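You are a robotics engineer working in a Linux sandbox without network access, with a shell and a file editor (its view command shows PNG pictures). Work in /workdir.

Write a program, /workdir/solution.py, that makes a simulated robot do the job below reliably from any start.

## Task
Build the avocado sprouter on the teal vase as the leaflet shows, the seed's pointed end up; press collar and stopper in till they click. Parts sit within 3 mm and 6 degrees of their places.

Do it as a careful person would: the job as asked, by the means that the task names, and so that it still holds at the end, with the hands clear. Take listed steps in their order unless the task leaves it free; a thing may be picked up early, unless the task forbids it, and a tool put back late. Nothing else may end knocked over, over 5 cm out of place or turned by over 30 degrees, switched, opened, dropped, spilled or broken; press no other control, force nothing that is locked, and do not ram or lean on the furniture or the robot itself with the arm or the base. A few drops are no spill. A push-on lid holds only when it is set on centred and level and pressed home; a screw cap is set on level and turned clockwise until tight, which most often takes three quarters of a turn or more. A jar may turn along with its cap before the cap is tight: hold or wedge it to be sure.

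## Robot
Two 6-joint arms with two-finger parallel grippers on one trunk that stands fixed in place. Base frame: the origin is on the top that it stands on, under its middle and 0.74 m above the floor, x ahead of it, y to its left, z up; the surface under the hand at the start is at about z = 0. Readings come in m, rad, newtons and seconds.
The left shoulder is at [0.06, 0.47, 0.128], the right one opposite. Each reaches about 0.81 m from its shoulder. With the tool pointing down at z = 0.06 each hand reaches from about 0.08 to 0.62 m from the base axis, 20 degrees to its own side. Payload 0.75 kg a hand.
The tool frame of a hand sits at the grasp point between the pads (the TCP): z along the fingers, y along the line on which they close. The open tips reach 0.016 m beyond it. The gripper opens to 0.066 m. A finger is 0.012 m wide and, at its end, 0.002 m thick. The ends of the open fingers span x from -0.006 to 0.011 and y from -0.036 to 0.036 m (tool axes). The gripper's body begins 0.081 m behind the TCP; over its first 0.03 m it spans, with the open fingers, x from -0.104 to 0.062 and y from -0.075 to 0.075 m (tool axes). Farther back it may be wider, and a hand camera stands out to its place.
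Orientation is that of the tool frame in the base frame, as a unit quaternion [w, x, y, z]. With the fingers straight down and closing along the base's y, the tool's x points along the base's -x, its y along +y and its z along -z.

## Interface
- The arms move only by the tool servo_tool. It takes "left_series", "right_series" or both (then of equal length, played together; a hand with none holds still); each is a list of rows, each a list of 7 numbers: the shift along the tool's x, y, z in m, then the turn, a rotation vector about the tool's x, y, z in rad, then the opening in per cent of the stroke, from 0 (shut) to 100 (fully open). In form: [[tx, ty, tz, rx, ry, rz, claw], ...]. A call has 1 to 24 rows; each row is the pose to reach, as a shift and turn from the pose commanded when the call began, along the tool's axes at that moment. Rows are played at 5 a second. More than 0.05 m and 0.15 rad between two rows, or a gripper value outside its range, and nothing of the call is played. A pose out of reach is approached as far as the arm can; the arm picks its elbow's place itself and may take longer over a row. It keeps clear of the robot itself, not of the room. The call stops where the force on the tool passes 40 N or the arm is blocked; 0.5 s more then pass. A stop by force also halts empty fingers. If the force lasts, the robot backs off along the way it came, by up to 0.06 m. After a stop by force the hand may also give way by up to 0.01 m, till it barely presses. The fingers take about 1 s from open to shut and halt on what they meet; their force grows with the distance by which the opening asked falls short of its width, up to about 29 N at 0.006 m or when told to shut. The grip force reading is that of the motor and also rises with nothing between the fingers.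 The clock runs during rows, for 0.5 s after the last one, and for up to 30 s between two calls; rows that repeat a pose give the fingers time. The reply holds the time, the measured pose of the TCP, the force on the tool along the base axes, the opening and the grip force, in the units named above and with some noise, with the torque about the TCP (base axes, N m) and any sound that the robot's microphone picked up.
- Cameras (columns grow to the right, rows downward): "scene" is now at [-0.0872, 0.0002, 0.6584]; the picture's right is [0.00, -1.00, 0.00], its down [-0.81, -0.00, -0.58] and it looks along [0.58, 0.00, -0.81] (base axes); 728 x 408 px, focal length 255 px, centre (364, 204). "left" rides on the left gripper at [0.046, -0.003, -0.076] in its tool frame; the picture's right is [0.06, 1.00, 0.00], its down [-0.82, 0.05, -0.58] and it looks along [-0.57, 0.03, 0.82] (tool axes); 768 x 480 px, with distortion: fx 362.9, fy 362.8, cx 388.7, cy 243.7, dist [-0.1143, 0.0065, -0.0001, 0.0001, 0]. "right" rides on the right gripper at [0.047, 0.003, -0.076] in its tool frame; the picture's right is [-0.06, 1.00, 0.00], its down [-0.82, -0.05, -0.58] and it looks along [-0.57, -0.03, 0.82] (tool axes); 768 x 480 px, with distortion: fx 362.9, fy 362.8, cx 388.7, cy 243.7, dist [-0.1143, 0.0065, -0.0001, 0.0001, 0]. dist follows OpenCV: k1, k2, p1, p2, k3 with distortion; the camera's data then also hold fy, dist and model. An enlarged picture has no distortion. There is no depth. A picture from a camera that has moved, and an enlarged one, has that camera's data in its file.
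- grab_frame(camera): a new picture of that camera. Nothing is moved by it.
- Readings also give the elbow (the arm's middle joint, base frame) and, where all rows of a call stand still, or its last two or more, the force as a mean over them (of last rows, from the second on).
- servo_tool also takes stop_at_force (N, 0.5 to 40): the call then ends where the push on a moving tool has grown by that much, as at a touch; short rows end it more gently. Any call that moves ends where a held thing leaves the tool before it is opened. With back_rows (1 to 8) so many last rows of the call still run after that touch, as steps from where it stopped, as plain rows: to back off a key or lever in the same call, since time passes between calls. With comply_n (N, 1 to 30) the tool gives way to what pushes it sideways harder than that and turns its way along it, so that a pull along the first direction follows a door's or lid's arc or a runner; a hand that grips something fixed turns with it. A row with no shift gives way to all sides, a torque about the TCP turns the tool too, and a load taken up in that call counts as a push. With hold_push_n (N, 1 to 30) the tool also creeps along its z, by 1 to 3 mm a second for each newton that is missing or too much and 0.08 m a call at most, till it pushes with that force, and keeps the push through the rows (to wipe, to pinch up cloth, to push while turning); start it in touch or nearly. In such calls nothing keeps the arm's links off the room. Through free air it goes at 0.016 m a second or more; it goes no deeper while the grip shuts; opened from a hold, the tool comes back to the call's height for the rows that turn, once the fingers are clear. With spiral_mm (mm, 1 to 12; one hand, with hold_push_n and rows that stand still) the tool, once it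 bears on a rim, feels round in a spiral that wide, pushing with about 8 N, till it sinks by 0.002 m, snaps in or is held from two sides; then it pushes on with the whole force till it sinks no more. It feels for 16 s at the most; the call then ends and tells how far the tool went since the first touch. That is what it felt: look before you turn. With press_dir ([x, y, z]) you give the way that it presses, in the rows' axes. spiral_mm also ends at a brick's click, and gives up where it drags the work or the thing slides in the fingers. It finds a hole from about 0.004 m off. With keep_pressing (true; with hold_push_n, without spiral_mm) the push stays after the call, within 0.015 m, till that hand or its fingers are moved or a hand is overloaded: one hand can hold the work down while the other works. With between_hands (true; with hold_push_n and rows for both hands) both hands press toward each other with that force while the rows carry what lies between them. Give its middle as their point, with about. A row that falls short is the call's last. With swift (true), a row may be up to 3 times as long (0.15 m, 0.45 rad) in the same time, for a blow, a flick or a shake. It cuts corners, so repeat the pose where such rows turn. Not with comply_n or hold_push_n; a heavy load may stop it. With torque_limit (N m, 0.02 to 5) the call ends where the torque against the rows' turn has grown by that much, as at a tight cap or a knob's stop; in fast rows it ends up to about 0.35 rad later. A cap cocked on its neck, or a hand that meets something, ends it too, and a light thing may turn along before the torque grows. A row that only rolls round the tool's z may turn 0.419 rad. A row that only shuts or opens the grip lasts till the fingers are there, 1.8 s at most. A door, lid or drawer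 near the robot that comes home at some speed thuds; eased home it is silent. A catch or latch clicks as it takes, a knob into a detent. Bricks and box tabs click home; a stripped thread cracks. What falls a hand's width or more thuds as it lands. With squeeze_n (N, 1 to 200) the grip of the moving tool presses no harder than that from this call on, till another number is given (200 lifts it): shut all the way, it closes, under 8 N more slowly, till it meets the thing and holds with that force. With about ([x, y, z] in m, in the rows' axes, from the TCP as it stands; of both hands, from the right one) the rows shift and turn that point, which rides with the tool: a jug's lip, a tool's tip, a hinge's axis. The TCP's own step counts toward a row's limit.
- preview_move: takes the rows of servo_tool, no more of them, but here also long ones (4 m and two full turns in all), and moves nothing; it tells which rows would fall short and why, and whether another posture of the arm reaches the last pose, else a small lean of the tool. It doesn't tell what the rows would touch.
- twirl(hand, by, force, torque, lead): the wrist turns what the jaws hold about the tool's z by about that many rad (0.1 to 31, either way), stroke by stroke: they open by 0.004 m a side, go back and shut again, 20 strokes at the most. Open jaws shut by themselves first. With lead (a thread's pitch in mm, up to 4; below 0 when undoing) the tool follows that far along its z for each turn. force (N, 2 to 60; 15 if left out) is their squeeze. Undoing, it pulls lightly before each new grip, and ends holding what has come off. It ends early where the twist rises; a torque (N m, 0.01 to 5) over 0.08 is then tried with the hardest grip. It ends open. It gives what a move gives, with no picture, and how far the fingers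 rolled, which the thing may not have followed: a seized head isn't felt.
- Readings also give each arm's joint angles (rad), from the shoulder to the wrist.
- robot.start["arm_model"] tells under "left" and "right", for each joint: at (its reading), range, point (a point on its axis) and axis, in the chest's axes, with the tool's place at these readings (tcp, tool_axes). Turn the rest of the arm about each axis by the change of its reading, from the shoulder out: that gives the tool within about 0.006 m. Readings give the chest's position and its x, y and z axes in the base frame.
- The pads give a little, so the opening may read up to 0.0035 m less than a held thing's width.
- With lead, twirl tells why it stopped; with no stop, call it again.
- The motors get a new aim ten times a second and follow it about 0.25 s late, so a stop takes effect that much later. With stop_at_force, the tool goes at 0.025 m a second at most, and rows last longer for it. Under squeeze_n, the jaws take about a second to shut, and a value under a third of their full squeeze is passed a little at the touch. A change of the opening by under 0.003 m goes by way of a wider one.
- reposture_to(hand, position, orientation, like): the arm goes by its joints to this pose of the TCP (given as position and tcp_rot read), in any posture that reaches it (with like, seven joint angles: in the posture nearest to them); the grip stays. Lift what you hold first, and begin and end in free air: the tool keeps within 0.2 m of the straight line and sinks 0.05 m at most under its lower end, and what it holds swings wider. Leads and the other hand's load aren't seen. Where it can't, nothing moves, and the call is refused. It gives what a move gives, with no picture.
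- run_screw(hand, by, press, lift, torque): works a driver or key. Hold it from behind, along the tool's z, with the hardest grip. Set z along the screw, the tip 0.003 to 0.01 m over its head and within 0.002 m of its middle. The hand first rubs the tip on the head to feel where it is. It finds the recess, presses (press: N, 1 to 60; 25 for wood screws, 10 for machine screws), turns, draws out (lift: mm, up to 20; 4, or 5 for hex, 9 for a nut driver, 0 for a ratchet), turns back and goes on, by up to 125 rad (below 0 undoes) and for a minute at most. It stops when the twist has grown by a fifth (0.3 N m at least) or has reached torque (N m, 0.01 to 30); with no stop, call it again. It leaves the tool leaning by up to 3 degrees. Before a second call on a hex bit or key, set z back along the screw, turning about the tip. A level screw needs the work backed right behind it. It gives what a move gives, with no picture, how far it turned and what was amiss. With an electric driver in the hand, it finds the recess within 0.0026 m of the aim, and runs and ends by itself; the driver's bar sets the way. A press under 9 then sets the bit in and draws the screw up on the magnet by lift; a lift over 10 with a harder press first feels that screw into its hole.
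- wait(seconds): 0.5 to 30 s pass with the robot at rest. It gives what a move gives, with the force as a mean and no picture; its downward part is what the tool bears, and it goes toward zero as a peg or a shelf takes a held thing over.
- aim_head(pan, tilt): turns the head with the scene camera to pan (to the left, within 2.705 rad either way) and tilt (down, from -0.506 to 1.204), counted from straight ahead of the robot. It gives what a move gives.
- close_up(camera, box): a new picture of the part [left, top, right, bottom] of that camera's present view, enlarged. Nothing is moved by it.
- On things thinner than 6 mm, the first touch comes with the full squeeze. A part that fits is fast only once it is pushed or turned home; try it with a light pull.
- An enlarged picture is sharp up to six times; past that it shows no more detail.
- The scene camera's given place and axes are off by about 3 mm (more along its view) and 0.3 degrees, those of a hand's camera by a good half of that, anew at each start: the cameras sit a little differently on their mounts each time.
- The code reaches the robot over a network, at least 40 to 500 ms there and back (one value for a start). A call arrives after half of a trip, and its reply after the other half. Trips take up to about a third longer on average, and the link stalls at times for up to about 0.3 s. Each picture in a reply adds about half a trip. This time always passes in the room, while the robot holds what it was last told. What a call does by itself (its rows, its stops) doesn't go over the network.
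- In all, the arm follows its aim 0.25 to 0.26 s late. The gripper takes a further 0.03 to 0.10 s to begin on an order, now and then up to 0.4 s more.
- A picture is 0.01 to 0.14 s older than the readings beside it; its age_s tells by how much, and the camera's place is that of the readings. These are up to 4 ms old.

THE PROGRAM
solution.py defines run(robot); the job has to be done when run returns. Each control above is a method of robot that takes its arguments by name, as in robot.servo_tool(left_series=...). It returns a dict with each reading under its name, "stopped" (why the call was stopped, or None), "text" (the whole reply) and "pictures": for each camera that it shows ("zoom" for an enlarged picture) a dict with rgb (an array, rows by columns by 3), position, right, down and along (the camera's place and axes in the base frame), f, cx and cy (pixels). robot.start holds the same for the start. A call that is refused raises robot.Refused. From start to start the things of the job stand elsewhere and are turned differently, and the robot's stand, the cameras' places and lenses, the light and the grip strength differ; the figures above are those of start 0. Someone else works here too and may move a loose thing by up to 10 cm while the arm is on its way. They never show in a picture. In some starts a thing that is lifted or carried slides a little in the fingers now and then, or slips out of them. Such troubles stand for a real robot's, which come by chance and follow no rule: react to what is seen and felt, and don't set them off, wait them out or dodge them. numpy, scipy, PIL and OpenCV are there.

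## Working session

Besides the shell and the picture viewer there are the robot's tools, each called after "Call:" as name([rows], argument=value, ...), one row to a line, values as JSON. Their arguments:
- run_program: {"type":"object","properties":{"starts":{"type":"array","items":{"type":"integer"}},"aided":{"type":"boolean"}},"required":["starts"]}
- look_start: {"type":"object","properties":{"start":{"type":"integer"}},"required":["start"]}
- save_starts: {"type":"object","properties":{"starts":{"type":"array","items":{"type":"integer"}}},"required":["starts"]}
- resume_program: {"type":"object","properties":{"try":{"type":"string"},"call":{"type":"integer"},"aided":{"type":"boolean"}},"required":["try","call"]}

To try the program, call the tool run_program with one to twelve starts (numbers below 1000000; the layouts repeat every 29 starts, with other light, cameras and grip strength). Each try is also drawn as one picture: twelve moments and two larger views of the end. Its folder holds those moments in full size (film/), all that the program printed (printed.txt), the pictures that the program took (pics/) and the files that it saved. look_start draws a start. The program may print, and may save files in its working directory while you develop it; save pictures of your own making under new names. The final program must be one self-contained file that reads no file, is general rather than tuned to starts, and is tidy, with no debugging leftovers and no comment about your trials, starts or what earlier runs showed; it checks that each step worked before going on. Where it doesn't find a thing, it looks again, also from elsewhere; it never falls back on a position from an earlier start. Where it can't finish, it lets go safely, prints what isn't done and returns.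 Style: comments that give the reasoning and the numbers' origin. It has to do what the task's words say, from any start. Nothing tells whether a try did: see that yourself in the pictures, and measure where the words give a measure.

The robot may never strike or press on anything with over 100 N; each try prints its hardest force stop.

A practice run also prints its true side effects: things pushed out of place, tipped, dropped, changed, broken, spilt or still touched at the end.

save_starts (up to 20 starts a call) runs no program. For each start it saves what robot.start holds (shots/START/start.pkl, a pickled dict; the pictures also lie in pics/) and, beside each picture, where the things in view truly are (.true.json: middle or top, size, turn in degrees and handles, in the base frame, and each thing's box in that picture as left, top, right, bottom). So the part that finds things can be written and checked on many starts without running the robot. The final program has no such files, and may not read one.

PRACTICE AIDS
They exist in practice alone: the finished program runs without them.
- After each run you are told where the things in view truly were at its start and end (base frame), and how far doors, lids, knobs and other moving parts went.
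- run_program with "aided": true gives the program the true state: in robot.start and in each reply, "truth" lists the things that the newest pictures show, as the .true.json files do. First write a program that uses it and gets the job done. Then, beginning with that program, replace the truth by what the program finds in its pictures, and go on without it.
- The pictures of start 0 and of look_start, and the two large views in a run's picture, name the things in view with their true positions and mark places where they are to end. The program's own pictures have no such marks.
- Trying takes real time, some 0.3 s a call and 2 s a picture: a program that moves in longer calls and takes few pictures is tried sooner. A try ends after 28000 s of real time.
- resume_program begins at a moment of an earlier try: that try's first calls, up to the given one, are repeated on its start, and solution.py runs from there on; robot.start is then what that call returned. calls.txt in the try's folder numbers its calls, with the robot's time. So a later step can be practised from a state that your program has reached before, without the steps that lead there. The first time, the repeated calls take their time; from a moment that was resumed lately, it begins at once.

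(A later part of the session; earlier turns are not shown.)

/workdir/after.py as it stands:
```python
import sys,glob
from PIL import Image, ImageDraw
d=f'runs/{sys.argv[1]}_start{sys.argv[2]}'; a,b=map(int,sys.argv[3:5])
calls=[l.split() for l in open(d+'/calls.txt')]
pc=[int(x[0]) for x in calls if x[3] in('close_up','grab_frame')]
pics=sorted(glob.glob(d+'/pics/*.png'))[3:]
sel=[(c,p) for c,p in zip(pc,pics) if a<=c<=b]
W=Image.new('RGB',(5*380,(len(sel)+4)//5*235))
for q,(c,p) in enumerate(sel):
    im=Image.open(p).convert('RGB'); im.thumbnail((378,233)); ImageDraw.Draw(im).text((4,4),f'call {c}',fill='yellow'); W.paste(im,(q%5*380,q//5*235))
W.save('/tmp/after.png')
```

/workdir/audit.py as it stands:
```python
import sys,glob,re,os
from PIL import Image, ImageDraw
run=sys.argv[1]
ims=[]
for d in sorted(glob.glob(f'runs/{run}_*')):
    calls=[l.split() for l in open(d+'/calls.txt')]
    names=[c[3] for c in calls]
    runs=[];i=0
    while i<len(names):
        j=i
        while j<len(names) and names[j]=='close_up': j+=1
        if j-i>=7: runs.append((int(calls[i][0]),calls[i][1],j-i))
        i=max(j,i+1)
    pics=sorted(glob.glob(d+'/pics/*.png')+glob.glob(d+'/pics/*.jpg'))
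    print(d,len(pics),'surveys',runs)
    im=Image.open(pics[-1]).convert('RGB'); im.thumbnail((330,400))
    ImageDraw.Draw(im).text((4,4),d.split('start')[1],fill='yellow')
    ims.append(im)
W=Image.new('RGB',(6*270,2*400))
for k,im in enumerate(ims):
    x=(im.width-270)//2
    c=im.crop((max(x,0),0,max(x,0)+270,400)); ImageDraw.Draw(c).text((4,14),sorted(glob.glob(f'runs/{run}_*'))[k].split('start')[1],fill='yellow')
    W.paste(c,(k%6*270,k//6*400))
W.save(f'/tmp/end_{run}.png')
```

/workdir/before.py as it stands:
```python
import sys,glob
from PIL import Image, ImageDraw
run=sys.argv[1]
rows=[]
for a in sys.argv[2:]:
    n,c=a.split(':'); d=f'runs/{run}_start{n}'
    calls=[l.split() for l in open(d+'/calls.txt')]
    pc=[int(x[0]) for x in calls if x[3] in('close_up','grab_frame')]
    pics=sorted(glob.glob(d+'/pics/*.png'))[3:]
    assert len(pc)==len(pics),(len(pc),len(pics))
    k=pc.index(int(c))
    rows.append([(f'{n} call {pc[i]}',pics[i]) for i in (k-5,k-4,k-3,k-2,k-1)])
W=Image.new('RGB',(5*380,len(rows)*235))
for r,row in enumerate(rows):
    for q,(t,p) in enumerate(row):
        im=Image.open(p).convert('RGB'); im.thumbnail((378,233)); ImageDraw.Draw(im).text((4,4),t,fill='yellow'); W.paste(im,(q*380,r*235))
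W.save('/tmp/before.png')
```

View /tmp/after332.png

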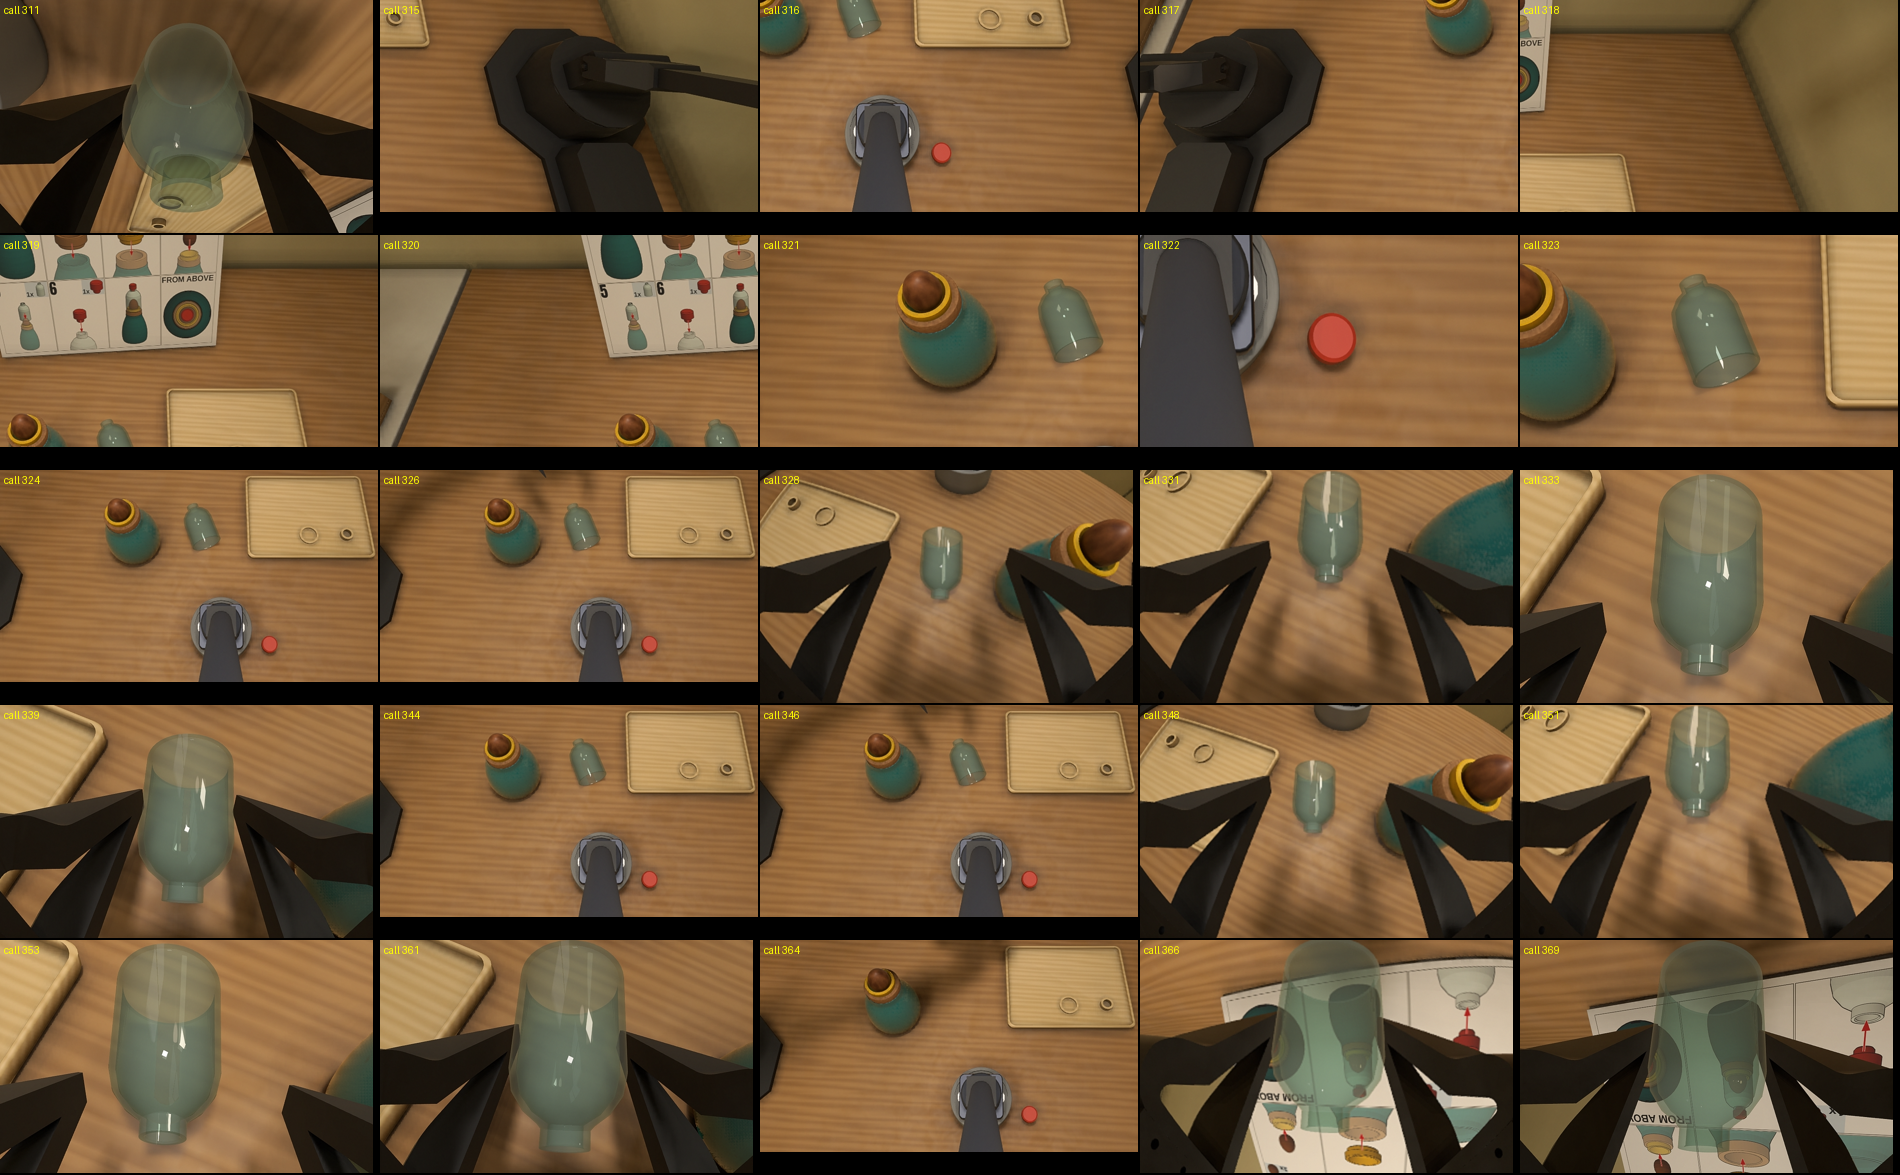

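View /tmp/a.png

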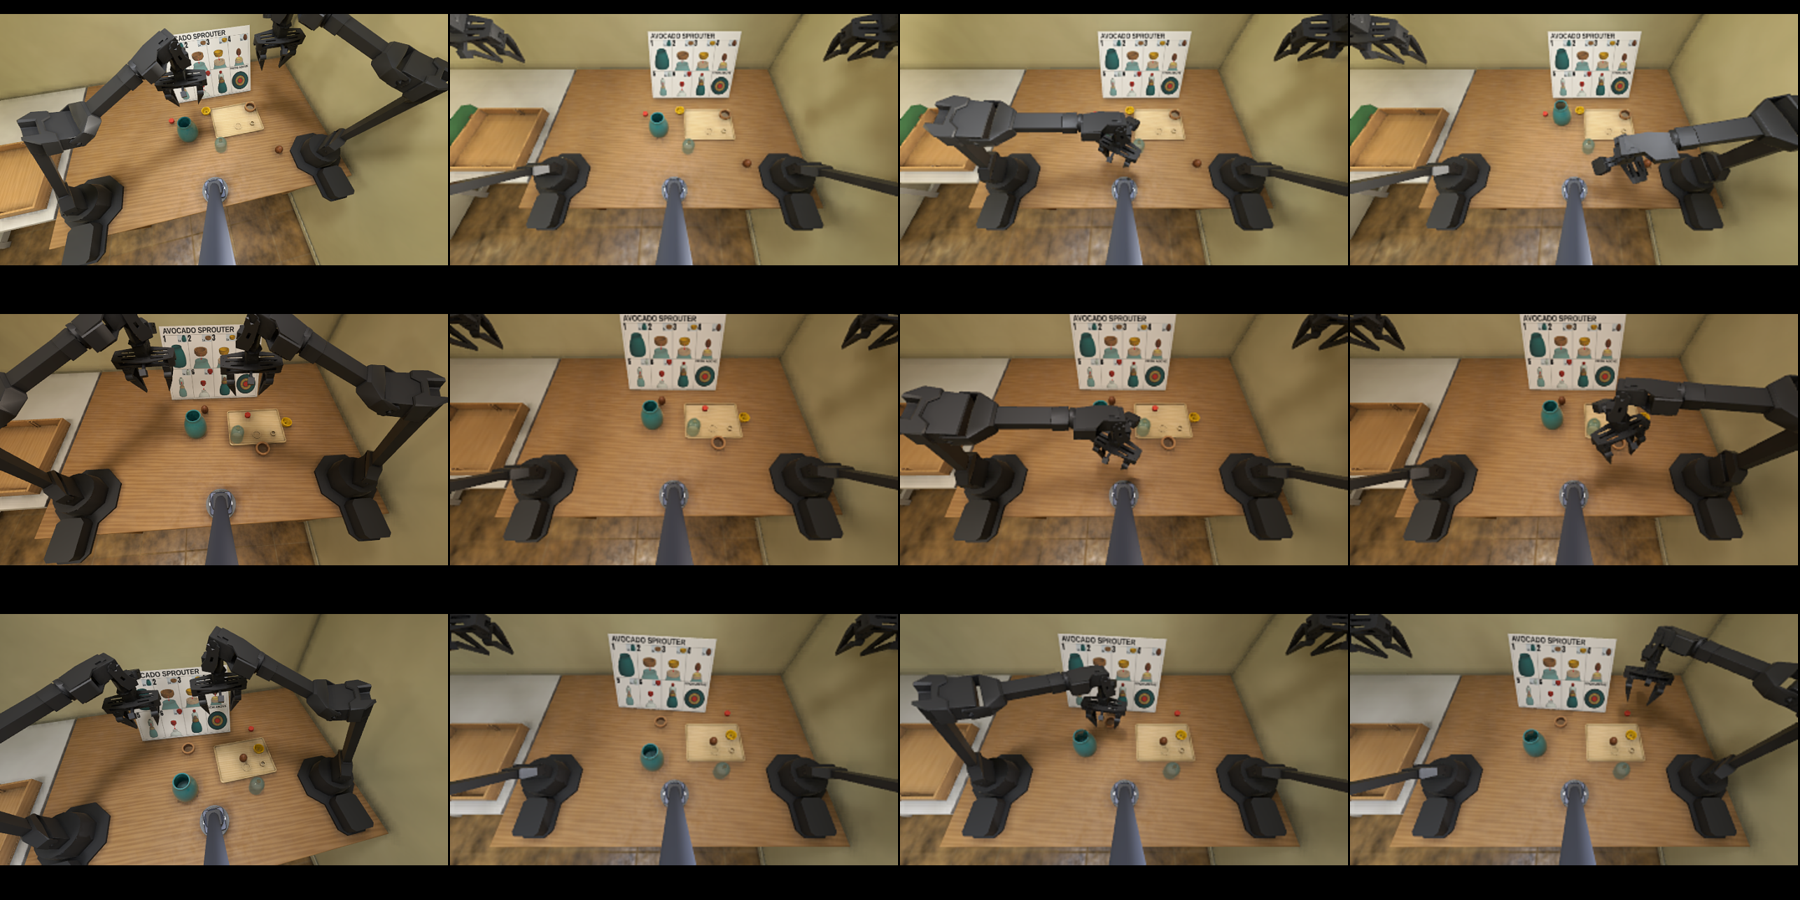

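Call:
run_program(starts=[334,335,336,337,338,339,340,341,342,343,344,345])

```text
start 334: the program ran to its end; ended at 566 s after 337 calls; force stops 0; side effects: none; picture: runs/081_start334/film.png
truly, at the start (base frame, m): sprouting vase middle [0.375, 0.06, 0.056], turned 18.0 degrees; seed cradle middle [0.214, -0.012, 0.01], turned 117.0 degrees; avocado seed middle [0.122, -0.117, 0.022], turned 85.0 degrees; glass dome middle [0.421, -0.057, 0.042], turned -90.0 degrees; cork collar middle [0.312, -0.375, 0.011], turned 84.0 degrees; vent stopper middle [0.46, -0.284, 0.012], turned -139.0 degrees; sprouter parts tray middle [0.322, -0.22, 0.007], turned -90.0 degrees; sprouter leaflet middle [0.582, -0.024, 0.133], turned -90.0 degrees
truly, at the end (base frame, m): sprouting vase middle [0.375, 0.06, 0.056], turned 18.0 degrees; seed cradle middle [0.375, 0.06, 0.126], turned 133.0 degrees; avocado seed middle [0.375, 0.059, 0.145], turned 116.0 degrees; glass dome middle [0.376, 0.06, 0.167], turned -105.0 degrees; cork collar middle [0.375, 0.06, 0.115], turned 55.0 degrees; vent stopper middle [0.376, 0.06, 0.211], turned -65.0 degrees; sprouter parts tray middle [0.322, -0.22, 0.007], turned -90.0 degrees
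The sprouter is built.

start 335: the program ran to its end; ended at 553 s after 332 calls; force stops 0; side effects: none; picture: runs/081_start335/film.png
truly, at the start (base frame, m): sprouting vase middle [0.166, 0.046, 0.056], turned -44.0 degrees; seed cradle middle [0.261, -0.251, 0.015], turned 45.0 degrees; avocado seed middle [0.358, -0.26, 0.022], turned -91.0 degrees; glass dome middle [0.173, -0.381, 0.042], turned 75.0 degrees; cork collar middle [0.073, -0.167, 0.011], turned -3.0 degrees; vent stopper middle [0.037, -0.234, 0.012], turned -9.0 degrees; sprouter parts tray middle [0.222, -0.22, 0.007], turned -90.0 degrees; sprouter leaflet middle [0.501, -0.075, 0.133], turned -94.0 degrees
truly, at the end (base frame, m): sprouting vase middle [0.166, 0.046, 0.056], turned -44.0 degrees; seed cradle middle [0.166, 0.046, 0.126], turned 73.0 degrees; avocado seed middle [0.166, 0.046, 0.145], turned -63.0 degrees; glass dome middle [0.165, 0.045, 0.167], turned 45.0 degrees; cork collar middle [0.166, 0.046, 0.115], turned -17.0 degrees; vent stopper middle [0.165, 0.045, 0.211], turned 42.0 degrees
The sprouter is built.

start 336: the program ran to its end; ended at 705 s after 342 calls; force stops 0; side effects: none; picture: runs/081_start336/film.png
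truly, at the start (base frame, m): sprouting vase middle [0.306, 0.083, 0.056], turned -33.0 degrees; seed cradle middle [0.098, -0.246, 0.01], turned 176.0 degrees; avocado seed middle [0.209, -0.135, 0.022], turned 94.0 degrees; glass dome middle [0.342, -0.251, 0.047], turned 78.0 degrees; cork collar middle [0.344, -0.09, 0.016], turned 124.0 degrees; vent stopper middle [0.264, -0.329, 0.012], turned 28.0 degrees; sprouter parts tray middle [0.322, -0.17, 0.007], turned -90.0 degrees; sprouter leaflet middle [0.587, -0.038, 0.133], turned -97.0 degrees
truly, at the end (base frame, m): sprouting vase middle [0.306, 0.083, 0.056], turned -33.0 degrees; seed cradle middle [0.306, 0.083, 0.126], turned -119.0 degrees; avocado seed middle [0.306, 0.083, 0.145], turned 109.0 degrees; glass dome middle [0.306, 0.083, 0.167], turned 122.0 degrees; cork collar middle [0.306, 0.083, 0.115], turned 122.0 degrees; vent stopper middle [0.306, 0.083, 0.211], turned 103.0 degrees
The sprouter is built.

start 337: the program ran to its end; ended at 675 s after 395 calls; force stops 0; side effects: none; picture: runs/081_start337/film.png
truly, at the start (base frame, m): sprouting vase middle [0.336, 0.157, 0.056], turned -152.0 degrees; seed cradle middle [0.446, -0.279, 0.01], turned -174.0 degrees; avocado seed middle [0.391, -0.007, 0.022], turned -116.0 degrees; glass dome middle [0.347, -0.257, 0.047], turned 6.0 degrees; cork collar middle [0.356, -0.118, 0.016], turned -90.0 degrees; vent stopper middle [0.153, -0.148, 0.012], turned -137.0 degrees; sprouter parts tray middle [0.322, -0.17, 0.007], turned -90.0 degrees; sprouter leaflet middle [0.582, 0.011, 0.133], turned -90.0 degrees
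truly, at the end (base frame, m): sprouting vase middle [0.336, 0.157, 0.056], turned -152.0 degrees; seed cradle middle [0.336, 0.158, 0.126], turned -85.0 degrees; avocado seed middle [0.336, 0.156, 0.145], turned -101.0 degrees; glass dome middle [0.335, 0.158, 0.167], turned 81.0 degrees; cork collar middle [0.336, 0.157, 0.115], turned -75.0 degrees; vent stopper middle [0.335, 0.158, 0.211], turned -107.0 degrees
The sprouter is built.

start 338: the program ran to its end; ended at 677 s after 376 calls; force stops 0; side effects: none; picture: runs/081_start338/film.png
truly, at the start (base frame, m): sprouting vase middle [0.208, 0.058, 0.056], turned -178.0 degrees; seed cradle middle [0.3, -0.342, 0.01], turned -123.0 degrees; avocado seed middle [0.394, -0.308, 0.022], turned 164.0 degrees; glass dome middle [0.376, 0.127, 0.042], turned 157.0 degrees; cork collar middle [0.277, -0.099, 0.016], turned -167.0 degrees; vent stopper middle [0.159, -0.335, 0.012], turned -10.0 degrees; sprouter leaflet middle [0.533, -0.086, 0.133], turned -91.0 degrees; sprouter parts tray middle [0.272, -0.17, 0.007], turned -90.0 degrees
truly, at the end (base frame, m): sprouting vase middle [0.208, 0.057, 0.056], turned -178.0 degrees; seed cradle middle [0.207, 0.058, 0.126], turned -79.0 degrees; avocado seed middle [0.207, 0.059, 0.145], turned -151.0 degrees; glass dome middle [0.207, 0.058, 0.167], turned 127.0 degrees; cork collar middle [0.208, 0.057, 0.115], turned -151.0 degrees; vent stopper middle [0.207, 0.058, 0.211], turned 60.0 degrees
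The sprouter is built.

start 339: the program ran to its end; ended at 472 s after 264 calls; force stops 0; side effects: none; picture: runs/081_start339/film.png
truly, at the start (base frame, m): sprouting vase middle [0.223, 0.042, 0.056], turned 128.0 degrees; seed cradle middle [0.316, -0.076, 0.015], turned -54.0 degrees; avocado seed middle [0.391, -0.001, 0.022], turned -70.0 degrees; glass dome middle [0.23, -0.348, 0.042], turned 82.0 degrees; cork collar middle [0.364, 0.079, 0.011], turned 73.0 degrees; vent stopper middle [0.477, -0.23, 0.012], turned 33.0 degrees; sprouter parts tray middle [0.322, -0.17, 0.007], turned -90.0 degrees; sprouter leaflet middle [0.58, 0.027, 0.133], turned -91.0 degrees
truly, at the end (base frame, m): sprouting vase middle [0.222, 0.042, 0.056], turned 127.0 degrees; seed cradle middle [0.223, 0.042, 0.126], turned -63.0 degrees; avocado seed middle [0.223, 0.042, 0.145], turned -85.0 degrees; glass dome middle [0.223, 0.043, 0.167], turned 82.0 degrees; cork collar middle [0.222, 0.042, 0.115], turned 42.0 degrees; vent stopper middle [0.223, 0.043, 0.211], turned 78.0 degrees
The sprouter is built.

start 340: the program ran to its end; ended at 592 s after 304 calls; force stops 0; side effects: none; picture: runs/081_start340/film.png
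truly, at the start (base frame, m): sprouting vase middle [0.287, 0.048, 0.056], turned 90.0 degrees; seed cradle middle [0.16, -0.125, 0.01], turned -170.0 degrees; avocado seed middle [0.43, -0.056, 0.022], turned 112.0 degrees; glass dome middle [0.371, -0.197, 0.047], turned -109.0 degrees; cork collar middle [0.356, -0.118, 0.016], turned -90.0 degrees; vent stopper middle [0.238, -0.324, 0.012], turned -118.0 degrees; sprouter parts tray middle [0.322, -0.17, 0.007], turned -90.0 degrees; sprouter leaflet middle [0.609, 0.109, 0.133], turned -91.0 degrees
truly, at the end (base frame, m): sprouting vase middle [0.287, 0.048, 0.056], turned 90.0 degrees; seed cradle middle [0.288, 0.048, 0.126], turned -152.0 degrees; avocado seed middle [0.288, 0.049, 0.145], turned 157.0 degrees; glass dome middle [0.289, 0.048, 0.167], turned -91.0 degrees; cork collar middle [0.287, 0.048, 0.115], turned -15.0 degrees; vent stopper middle [0.289, 0.048, 0.211], turned 175.0 degrees
The sprouter is built.

start 341: the program ran to its end; ended at 578 s after 291 calls; force stops 0; side effects: none; picture: runs/081_start341/film.png
truly, at the start (base frame, m): sprouting vase middle [0.297, 0.068, 0.056], turned -42.0 degrees; seed cradle middle [0.449, 0.072, 0.01], turned 94.0 degrees; avocado seed middle [0.446, -0.189, 0.022], turned 123.0 degrees; glass dome middle [0.252, -0.319, 0.042], turned 172.0 degrees; cork collar middle [0.355, -0.084, 0.016], turned -117.0 degrees; vent stopper middle [0.355, -0.333, 0.012], turned -30.0 degrees; sprouter parts tray middle [0.322, -0.17, 0.007], turned -90.0 degrees; sprouter leaflet middle [0.609, -0.027, 0.133], turned -93.0 degrees
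truly, at the end (base frame, m): sprouting vase middle [0.297, 0.068, 0.056], turned -42.0 degrees; seed cradle middle [0.297, 0.068, 0.126], turned 78.0 degrees; avocado seed middle [0.298, 0.069, 0.145], turned 152.0 degrees; glass dome middle [0.298, 0.069, 0.167], turned 157.0 degrees; cork collar middle [0.297, 0.068, 0.115], turned -129.0 degrees; vent stopper middle [0.298, 0.069, 0.211], turned -60.0 degrees
The sprouter is built.

start 342: the program ran to its end; ended at 683 s after 368 calls; force stops 0; side effects: none; picture: runs/081_start342/film.png
truly, at the start (base frame, m): sprouting vase middle [0.289, 0.14, 0.056], turned 104.0 degrees; seed cradle middle [0.299, 0.039, 0.01], turned 77.0 degrees; avocado seed middle [0.348, -0.097, 0.027], turned -27.0 degrees; glass dome middle [0.375, -0.248, 0.047], turned -64.0 degrees; cork collar middle [0.24, -0.343, 0.011], turned -137.0 degrees; vent stopper middle [0.18, -0.121, 0.012], turned -94.0 degrees; sprouter parts tray middle [0.322, -0.17, 0.007], turned -90.0 degrees; sprouter leaflet middle [0.593, 0.105, 0.133], turned -97.0 degrees
truly, at the end (base frame, m): sprouting vase middle [0.289, 0.14, 0.056], turned 104.0 degrees; seed cradle middle [0.288, 0.14, 0.126], turned 61.0 degrees; avocado seed middle [0.289, 0.14, 0.145], turned -36.0 degrees; glass dome middle [0.288, 0.141, 0.167], turned 12.0 degrees; cork collar middle [0.289, 0.14, 0.115], turned -56.0 degrees; vent stopper middle [0.288, 0.141, 0.211], turned -80.0 degrees
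The sprouter is built.

start 343: the program ran to its end; ended at 687 s after 390 calls; force stops 0; side effects: none; picture: runs/081_start343/film.png
truly, at the start (base frame, m): sprouting vase middle [0.315, 0.092, 0.056], turned -34.0 degrees; seed cradle middle [0.198, -0.188, 0.01], turned -163.0 degrees; avocado seed middle [0.147, -0.067, 0.022], turned -179.0 degrees; glass dome middle [0.345, -0.104, 0.047], turned -141.0 degrees; cork collar middle [0.319, -0.315, 0.013], turned -131.0 degrees; vent stopper middle [0.321, -0.194, 0.017], turned 112.0 degrees; sprouter parts tray middle [0.322, -0.17, 0.007], turned -90.0 degrees; sprouter leaflet middle [0.603, 0.024, 0.133], turned -94.0 degrees
truly, at the end (base frame, m): sprouting vase middle [0.338, 0.145, 0.056], turned -35.0 degrees; seed cradle middle [0.338, 0.145, 0.126], turned -89.0 degrees; avocado seed middle [0.338, 0.145, 0.145], turned -150.0 degrees; glass dome middle [0.337, 0.146, 0.167], turned -125.0 degrees; cork collar middle [0.338, 0.145, 0.115], turned -132.0 degrees; vent stopper middle [0.337, 0.146, 0.211], turned -172.0 degrees
The sprouter is built.

start 344: the program ran to its end; ended at 659 s after 374 calls; force stops 0; side effects: none; picture: runs/081_start344/film.png
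truly, at the start (base frame, m): sprouting vase middle [0.384, 0.105, 0.056], turned 68.0 degrees; seed cradle middle [0.273, -0.076, 0.015], turned 27.0 degrees; avocado seed middle [0.259, -0.341, 0.022], turned -39.0 degrees; glass dome middle [0.307, -0.214, 0.047], turned 27.0 degrees; cork collar middle [0.271, 0.01, 0.011], turned 18.0 degrees; vent stopper middle [0.155, -0.123, 0.012], turned -157.0 degrees; sprouter parts tray middle [0.322, -0.17, 0.007], turned -90.0 degrees; sprouter leaflet middle [0.608, 0.004, 0.133], turned -91.0 degrees
truly, at the end (base frame, m): sprouting vase middle [0.384, 0.105, 0.056], turned 68.0 degrees; seed cradle middle [0.384, 0.105, 0.126], turned 72.0 degrees; avocado seed middle [0.384, 0.104, 0.145], turned 52.0 degrees; glass dome middle [0.384, 0.105, 0.167], turned 105.0 degrees; cork collar middle [0.384, 0.105, 0.115], turned 32.0 degrees; vent stopper middle [0.384, 0.105, 0.211], turned -120.0 degrees
The sprouter is built.

start 345: the program ran to its end; ended at 702 s after 365 calls; force stops 0; side effects: none; picture: runs/081_start345/film.png
truly, at the start (base frame, m): sprouting vase middle [0.291, 0.147, 0.056], turned -89.0 degrees; seed cradle middle [0.354, 0.033, 0.01], turned -140.0 degrees; avocado seed middle [0.177, -0.077, 0.022], turned 93.0 degrees; glass dome middle [0.258, 0.031, 0.042], turned 139.0 degrees; cork collar middle [0.447, -0.126, 0.011], turned 179.0 degrees; vent stopper middle [0.331, -0.192, 0.017], turned -119.0 degrees; sprouter parts tray middle [0.322, -0.17, 0.007], turned -90.0 degrees; sprouter leaflet middle [0.602, 0.028, 0.133], turned -92.0 degrees
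truly, at the end (base frame, m): sprouting vase middle [0.291, 0.147, 0.056], turned -89.0 degrees; seed cradle middle [0.291, 0.148, 0.126], turned -154.0 degrees; avocado seed middle [0.291, 0.147, 0.145], turned 109.0 degrees; glass dome middle [0.29, 0.149, 0.167], turned 139.0 degrees; cork collar middle [0.291, 0.147, 0.115], turned -61.0 degrees; vent stopper middle [0.29, 0.149, 0.211], turned -72.0 degrees
The sprouter is built.
```

Call:
run_program(starts=[346,347,348,349,350])

```text
start 346: the program ran to its end; ended at 612 s after 358 calls; force stops 0; side effects: none; picture: runs/082_start346/film.png
truly, at the start (base frame, m): sprouting vase middle [0.342, 0.057, 0.056], turned 79.0 degrees; seed cradle middle [0.141, -0.225, 0.01], turned -19.0 degrees; avocado seed middle [0.439, -0.193, 0.022], turned -128.0 degrees; glass dome middle [0.173, 0.027, 0.042], turned 146.0 degrees; cork collar middle [0.333, -0.204, 0.016], turned 7.0 degrees; vent stopper middle [0.458, -0.106, 0.012], turned -3.0 degrees; sprouter parts tray middle [0.322, -0.17, 0.007], turned -90.0 degrees; sprouter leaflet middle [0.609, -0.059, 0.133], turned -92.0 degrees
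truly, at the end (base frame, m): sprouting vase middle [0.342, 0.057, 0.056], turned 79.0 degrees; seed cradle middle [0.341, 0.057, 0.126], turned 13.0 degrees; avocado seed middle [0.342, 0.058, 0.145], turned -72.0 degrees; glass dome middle [0.341, 0.056, 0.167], turned -179.0 degrees; cork collar middle [0.342, 0.057, 0.115], turned 23.0 degrees; vent stopper middle [0.341, 0.056, 0.211], turned 51.0 degrees
The sprouter is built.

start 347: the program ran to its end; ended at 668 s after 383 calls; force stops 0; side effects: none; picture: runs/082_start347/film.png
truly, at the start (base frame, m): sprouting vase middle [0.338, 0.076, 0.056], turned 73.0 degrees; seed cradle middle [0.123, -0.123, 0.01], turned -22.0 degrees; avocado seed middle [0.238, 0.117, 0.022], turned -48.0 degrees; glass dome middle [0.294, -0.183, 0.047], turned 75.0 degrees; cork collar middle [0.189, 0.034, 0.011], turned 155.0 degrees; vent stopper middle [0.085, -0.242, 0.012], turned -100.0 degrees; sprouter leaflet middle [0.543, -0.019, 0.133], turned -91.0 degrees; sprouter parts tray middle [0.272, -0.17, 0.007], turned -90.0 degrees
truly, at the end (base frame, m): sprouting vase middle [0.338, 0.076, 0.056], turned 73.0 degrees; seed cradle middle [0.337, 0.077, 0.126], turned 8.0 degrees; avocado seed middle [0.338, 0.076, 0.145], turned -48.0 degrees; glass dome middle [0.337, 0.077, 0.167], turned 119.0 degrees; cork collar middle [0.338, 0.076, 0.115], turned 128.0 degrees; vent stopper middle [0.337, 0.077, 0.211], turned -72.0 degrees
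The sprouter is built.

start 348: the program ran to its end; ended at 644 s after 373 calls; force stops 0; side effects: none; picture: runs/082_start348/film.png
truly, at the start (base frame, m): sprouting vase middle [0.332, 0.074, 0.056], turned 119.0 degrees; seed cradle middle [0.438, -0.219, 0.01], turned 23.0 degrees; avocado seed middle [0.149, -0.231, 0.022], turned 28.0 degrees; glass dome middle [0.244, -0.322, 0.042], turned -26.0 degrees; cork collar middle [0.215, 0.005, 0.011], turned 158.0 degrees; vent stopper middle [0.2, -0.082, 0.013], turned -94.0 degrees; sprouter parts tray middle [0.322, -0.17, 0.007], turned -90.0 degrees; sprouter leaflet middle [0.592, -0.034, 0.133], turned -86.0 degrees
truly, at the end (base frame, m): sprouting vase middle [0.331, 0.074, 0.056], turned 119.0 degrees; seed cradle middle [0.331, 0.074, 0.126], turned 83.0 degrees; avocado seed middle [0.331, 0.074, 0.145], turned -62.0 degrees; glass dome middle [0.331, 0.074, 0.167], turned 18.0 degrees; cork collar middle [0.331, 0.074, 0.115], turned 173.0 degrees; vent stopper middle [0.331, 0.074, 0.211], turned 69.0 degrees
The sprouter is built.

start 349: the program ran to its end; ended at 794 s after 417 calls; force stops 0; side effects: none; picture: runs/082_start349/film.png
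truly, at the start (base frame, m): sprouting vase middle [0.326, 0.101, 0.056], turned -81.0 degrees; seed cradle middle [0.053, -0.306, 0.01], turned 24.0 degrees; avocado seed middle [0.348, -0.016, 0.022], turned -75.0 degrees; glass dome middle [0.242, -0.289, 0.047], turned 102.0 degrees; cork collar middle [0.239, -0.134, 0.016], turned 167.0 degrees; vent stopper middle [0.411, -0.236, 0.012], turned 45.0 degrees; sprouter parts tray middle [0.272, -0.22, 0.007], turned -90.0 degrees; sprouter leaflet middle [0.55, -0.024, 0.133], turned -89.0 degrees
truly, at the end (base frame, m): sprouting vase middle [0.326, 0.101, 0.056], turned -81.0 degrees; seed cradle middle [0.326, 0.101, 0.126], turned 87.0 degrees; avocado seed middle [0.326, 0.1, 0.145], turned -89.0 degrees; glass dome middle [0.326, 0.102, 0.167], turned 147.0 degrees; cork collar middle [0.326, 0.101, 0.115], turned -177.0 degrees; vent stopper middle [0.326, 0.102, 0.211], turned 113.0 degrees; sprouter parts tray middle [0.272, -0.22, 0.007], turned -90.0 degrees
The sprouter is built.

start 350: the program ran to its end; ended at 457 s after 289 calls; force stops 0; side effects: none; picture: runs/082_start350/film.png
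truly, at the start (base frame, m): sprouting vase middle [0.204, 0.077, 0.056], turned 73.0 degrees; seed cradle middle [0.184, -0.033, 0.01], turned -63.0 degrees; avocado seed middle [0.417, -0.289, 0.022], turned 138.0 degrees; glass dome middle [0.246, -0.398, 0.042], turned 156.0 degrees; cork collar middle [0.257, -0.22, 0.016], turned 124.0 degrees; vent stopper middle [0.101, -0.18, 0.012], turned -116.0 degrees; sprouter leaflet middle [0.504, 0.031, 0.133], turned -93.0 degrees; sprouter parts tray middle [0.222, -0.22, 0.007], turned -90.0 degrees
truly, at the end (base frame, m): sprouting vase middle [0.204, 0.077, 0.056], turned 73.0 degrees; seed cradle middle [0.205, 0.078, 0.126], turned -77.0 degrees; avocado seed middle [0.205, 0.079, 0.145], turned -177.0 degrees; glass dome middle [0.205, 0.078, 0.167], turned 129.0 degrees; cork collar middle [0.204, 0.077, 0.115], turned 144.0 degrees; vent stopper middle [0.205, 0.078, 0.211], turned -57.0 degrees
The sprouter is built.
```

```bash
cd /workdir; python3 audit.py 081; python3 audit.py 082; python3 - <<'E'
from PIL import Image
a=Image.open('/tmp/end_081.png'); b=Image.open('/tmp/end_082.png')
W=Image.new('RGB',(1620,570))
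W.paste(a.crop((0,0,1620,190)),(0,0)); W.paste(a.crop((0,400,1620,590)),(0,190)); W.paste(b.crop((0,0,1620,190)),(0,380)); W.save('/tmp/a.png')
E
```

```text
runs/081_start334 97 surveys [(7, '13.3', 13), (55, '109.7', 13)]
runs/081_start335 98 surveys [(5, '7.4', 13), (54, '106.2', 13)]
runs/081_start336 108 surveys [(5, '11.5', 13), (55, '125.1', 13)]
runs/081_start337 125 surveys [(6, '12.2', 14), (55, '111.5', 14), (178, '308.9', 12)]
runs/081_start338 107 surveys [(7, '13.8', 13), (56, '115.3', 13)]
runs/081_start339 87 surveys [(5, '10.6', 13), (51, '109.9', 13)]
runs/081_start340 89 surveys [(5, '11.4', 13), (53, '125.3', 13)]
runs/081_start341 88 surveys [(5, '12.1', 13), (53, '129.7', 13)]
runs/081_start342 123 surveys [(6, '12.6', 13), (54, '115.8', 13), (110, '224.6', 13)]
runs/081_start343 116 surveys [(6, '11.6', 13), (54, '109.2', 13)]
runs/081_start344 108 surveys [(5, '10.7', 13), (53, '111.8', 13)]
runs/081_start345 107 surveys [(5, '12.1', 13), (53, '119.4', 13)]
runs/082_start346 112 surveys [(6, '12.3', 13), (53, '105.7', 13), (227, '375.6', 10)]
runs/082_start347 124 surveys [(6, '11.8', 13), (54, '107.4', 13), (78, '140.8', 13)]
runs/082_start348 108 surveys [(6, '12.4', 13), (54, '105.4', 14)]
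runs/082_start349 131 surveys [(5, '11.2', 13), (53, '115.7', 13), (115, '226.5', 12)]
runs/082_start350 88 surveys [(7, '13.3', 13), (55, '104.9', 13)]
```

View /tmp/a.png

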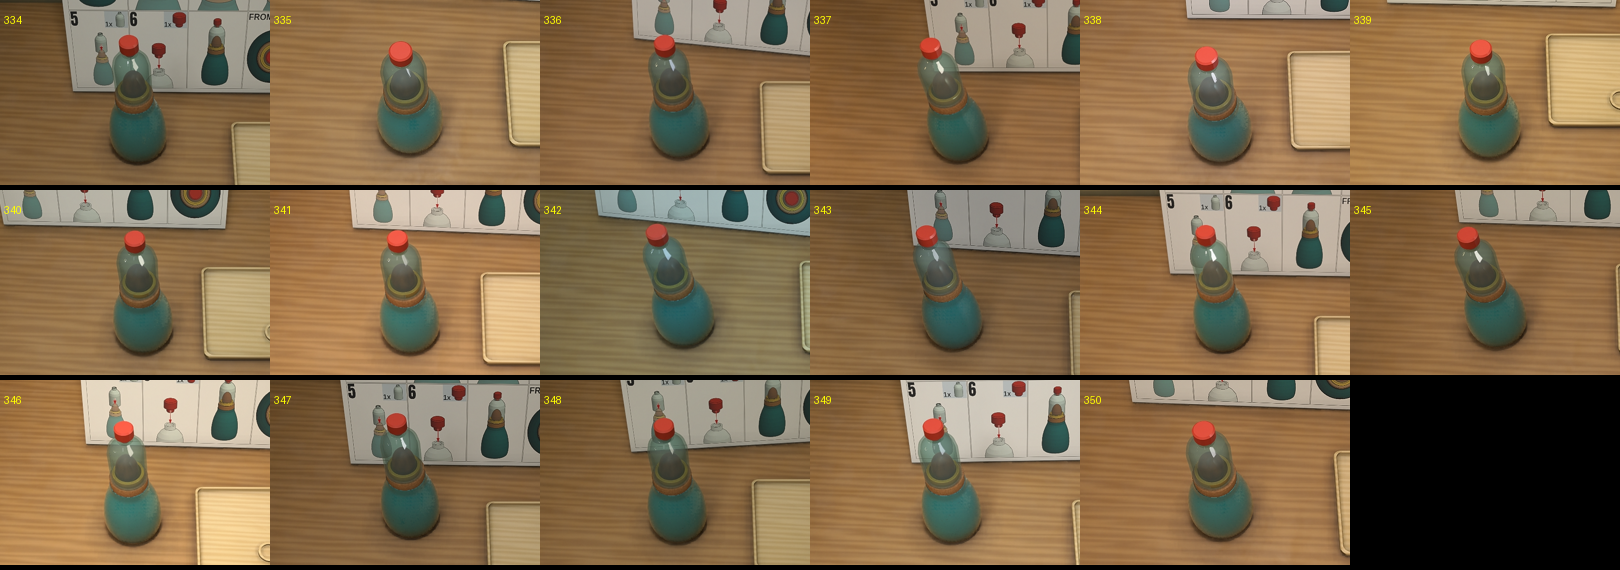

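```bash
cd /workdir; python3 before.py 081 337:178 342:110; cp /tmp/before.png /tmp/b1.png; python3 before.py 082 346:227 347:78 349:115; python3 - <<'E'
import glob
from PIL import Image, ImageDraw
a=Image.open('/tmp/b1.png'); b=Image.open('/tmp/before.png')
W=Image.new('RGB',(a.width,a.height+b.height)); W.paste(a,(0,0)); W.paste(b,(0,a.height)); W.save('/tmp/before.png')
W=Image.new('RGB',(4*450,2*270))
for r,d in enumerate(('runs/080_start328','runs/081_start343')):
    for q,p in enumerate(sorted(glob.glob(d+'/film/*'))[1:5]):
        im=Image.open(p).convert('RGB'); im.thumbnail((448,268)); ImageDraw.Draw(im).text((4,2),d[-3:]+' '+p.split('/')[-1],fill='yellow'); W.paste(im,(q*450,r*270))
W.save('/tmp/a.png')
E
cmp solution.py dev/final_b.py && echo same
```

```text
same
```

View /tmp/before.png

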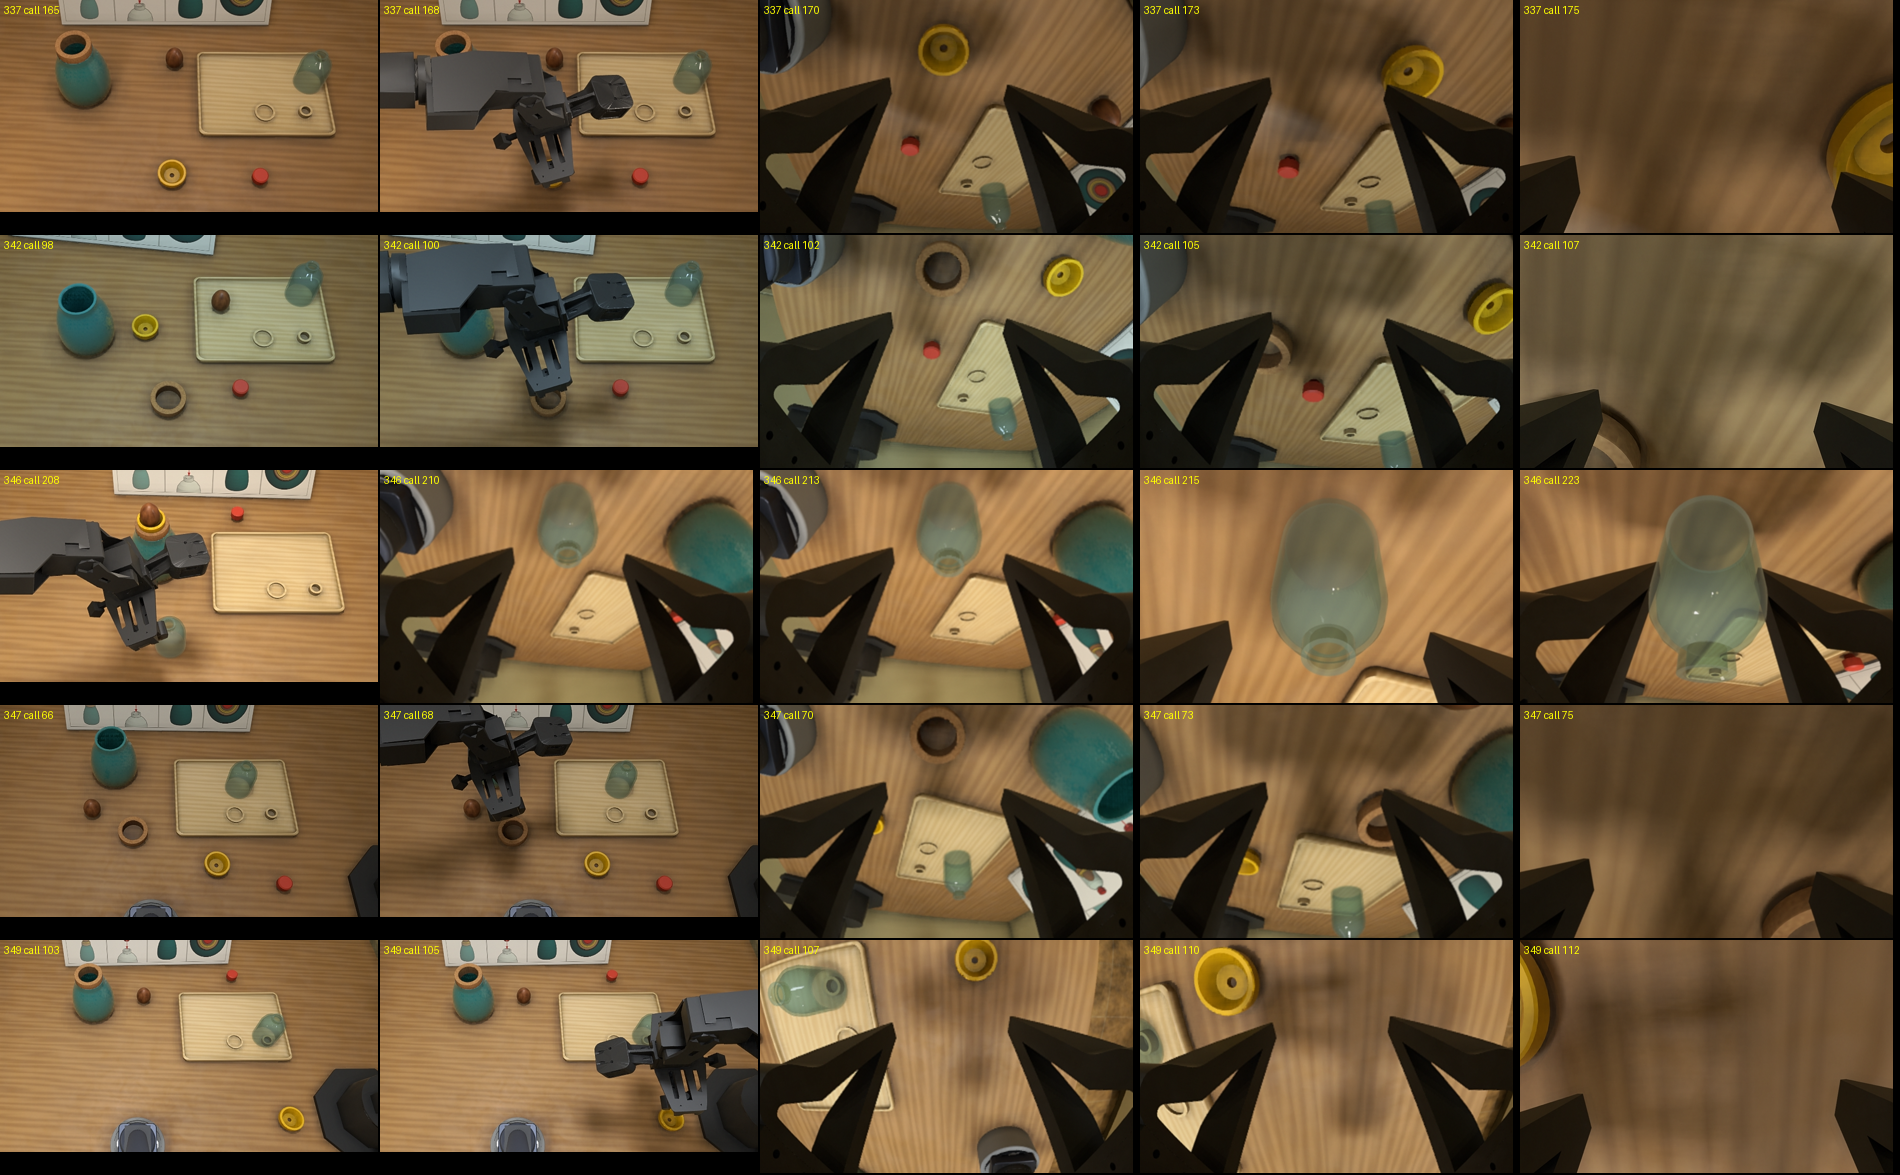

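View /tmp/a.png

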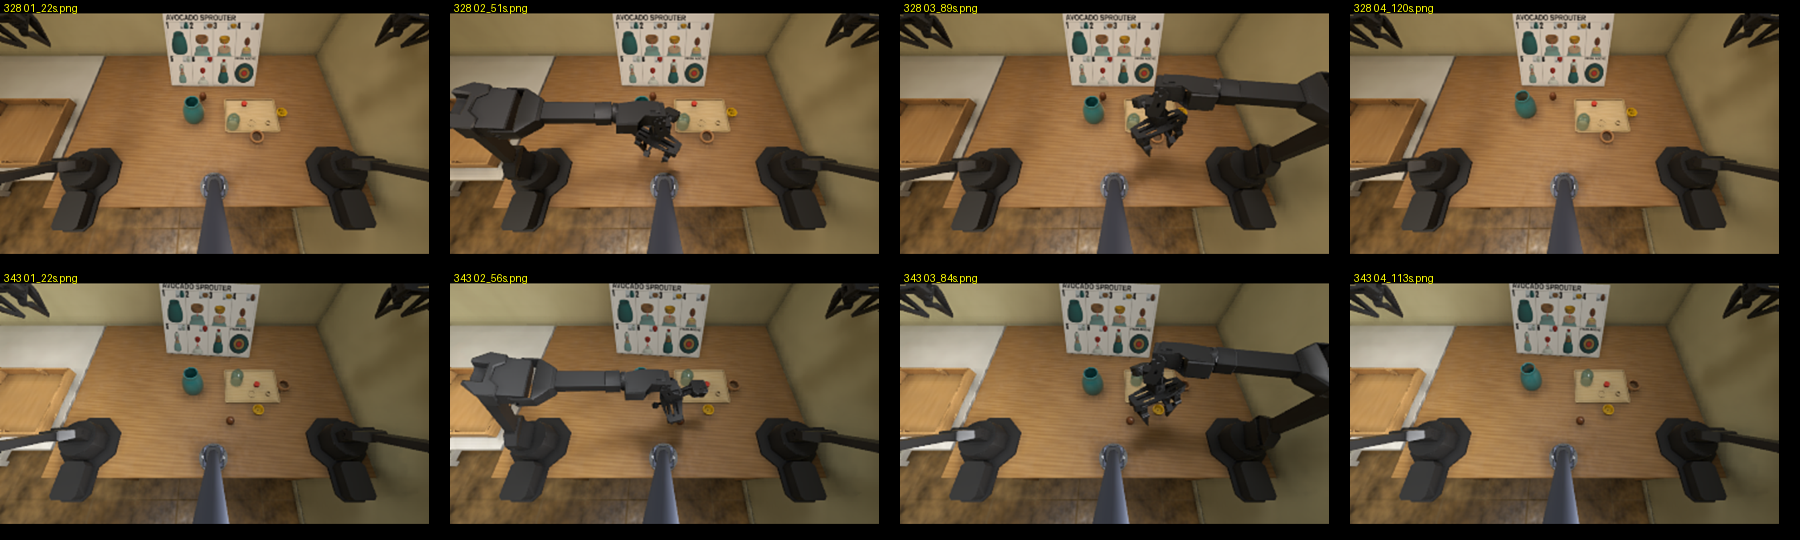

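```bash
cd /workdir; python3 after.py 080 328 36 52; cp /tmp/after.png /tmp/c1.png; python3 after.py 081 343 37 53; cp /tmp/after.png /tmp/c2.png; python3 after.py 082 346 233 240; cp /tmp/after.png /tmp/c3.png; python3 after.py 080 322 20 34; cp /tmp/after.png /tmp/c4.png;  python3 after.py 080 330 19 34; cp /tmp/after.png /tmp/c5.png; python3 - <<'E'
from PIL import Image
ims=[Image.open(f'/tmp/c{i}.png').crop((0,0,1900,235)) for i in (1,2,4,5,3)]
W=Image.new('RGB',(1900,235*5))
for k,im in enumerate(ims): W.paste(im,(0,235*k))
W.save('/tmp/a.png')
E
```

```text
(no output)
```

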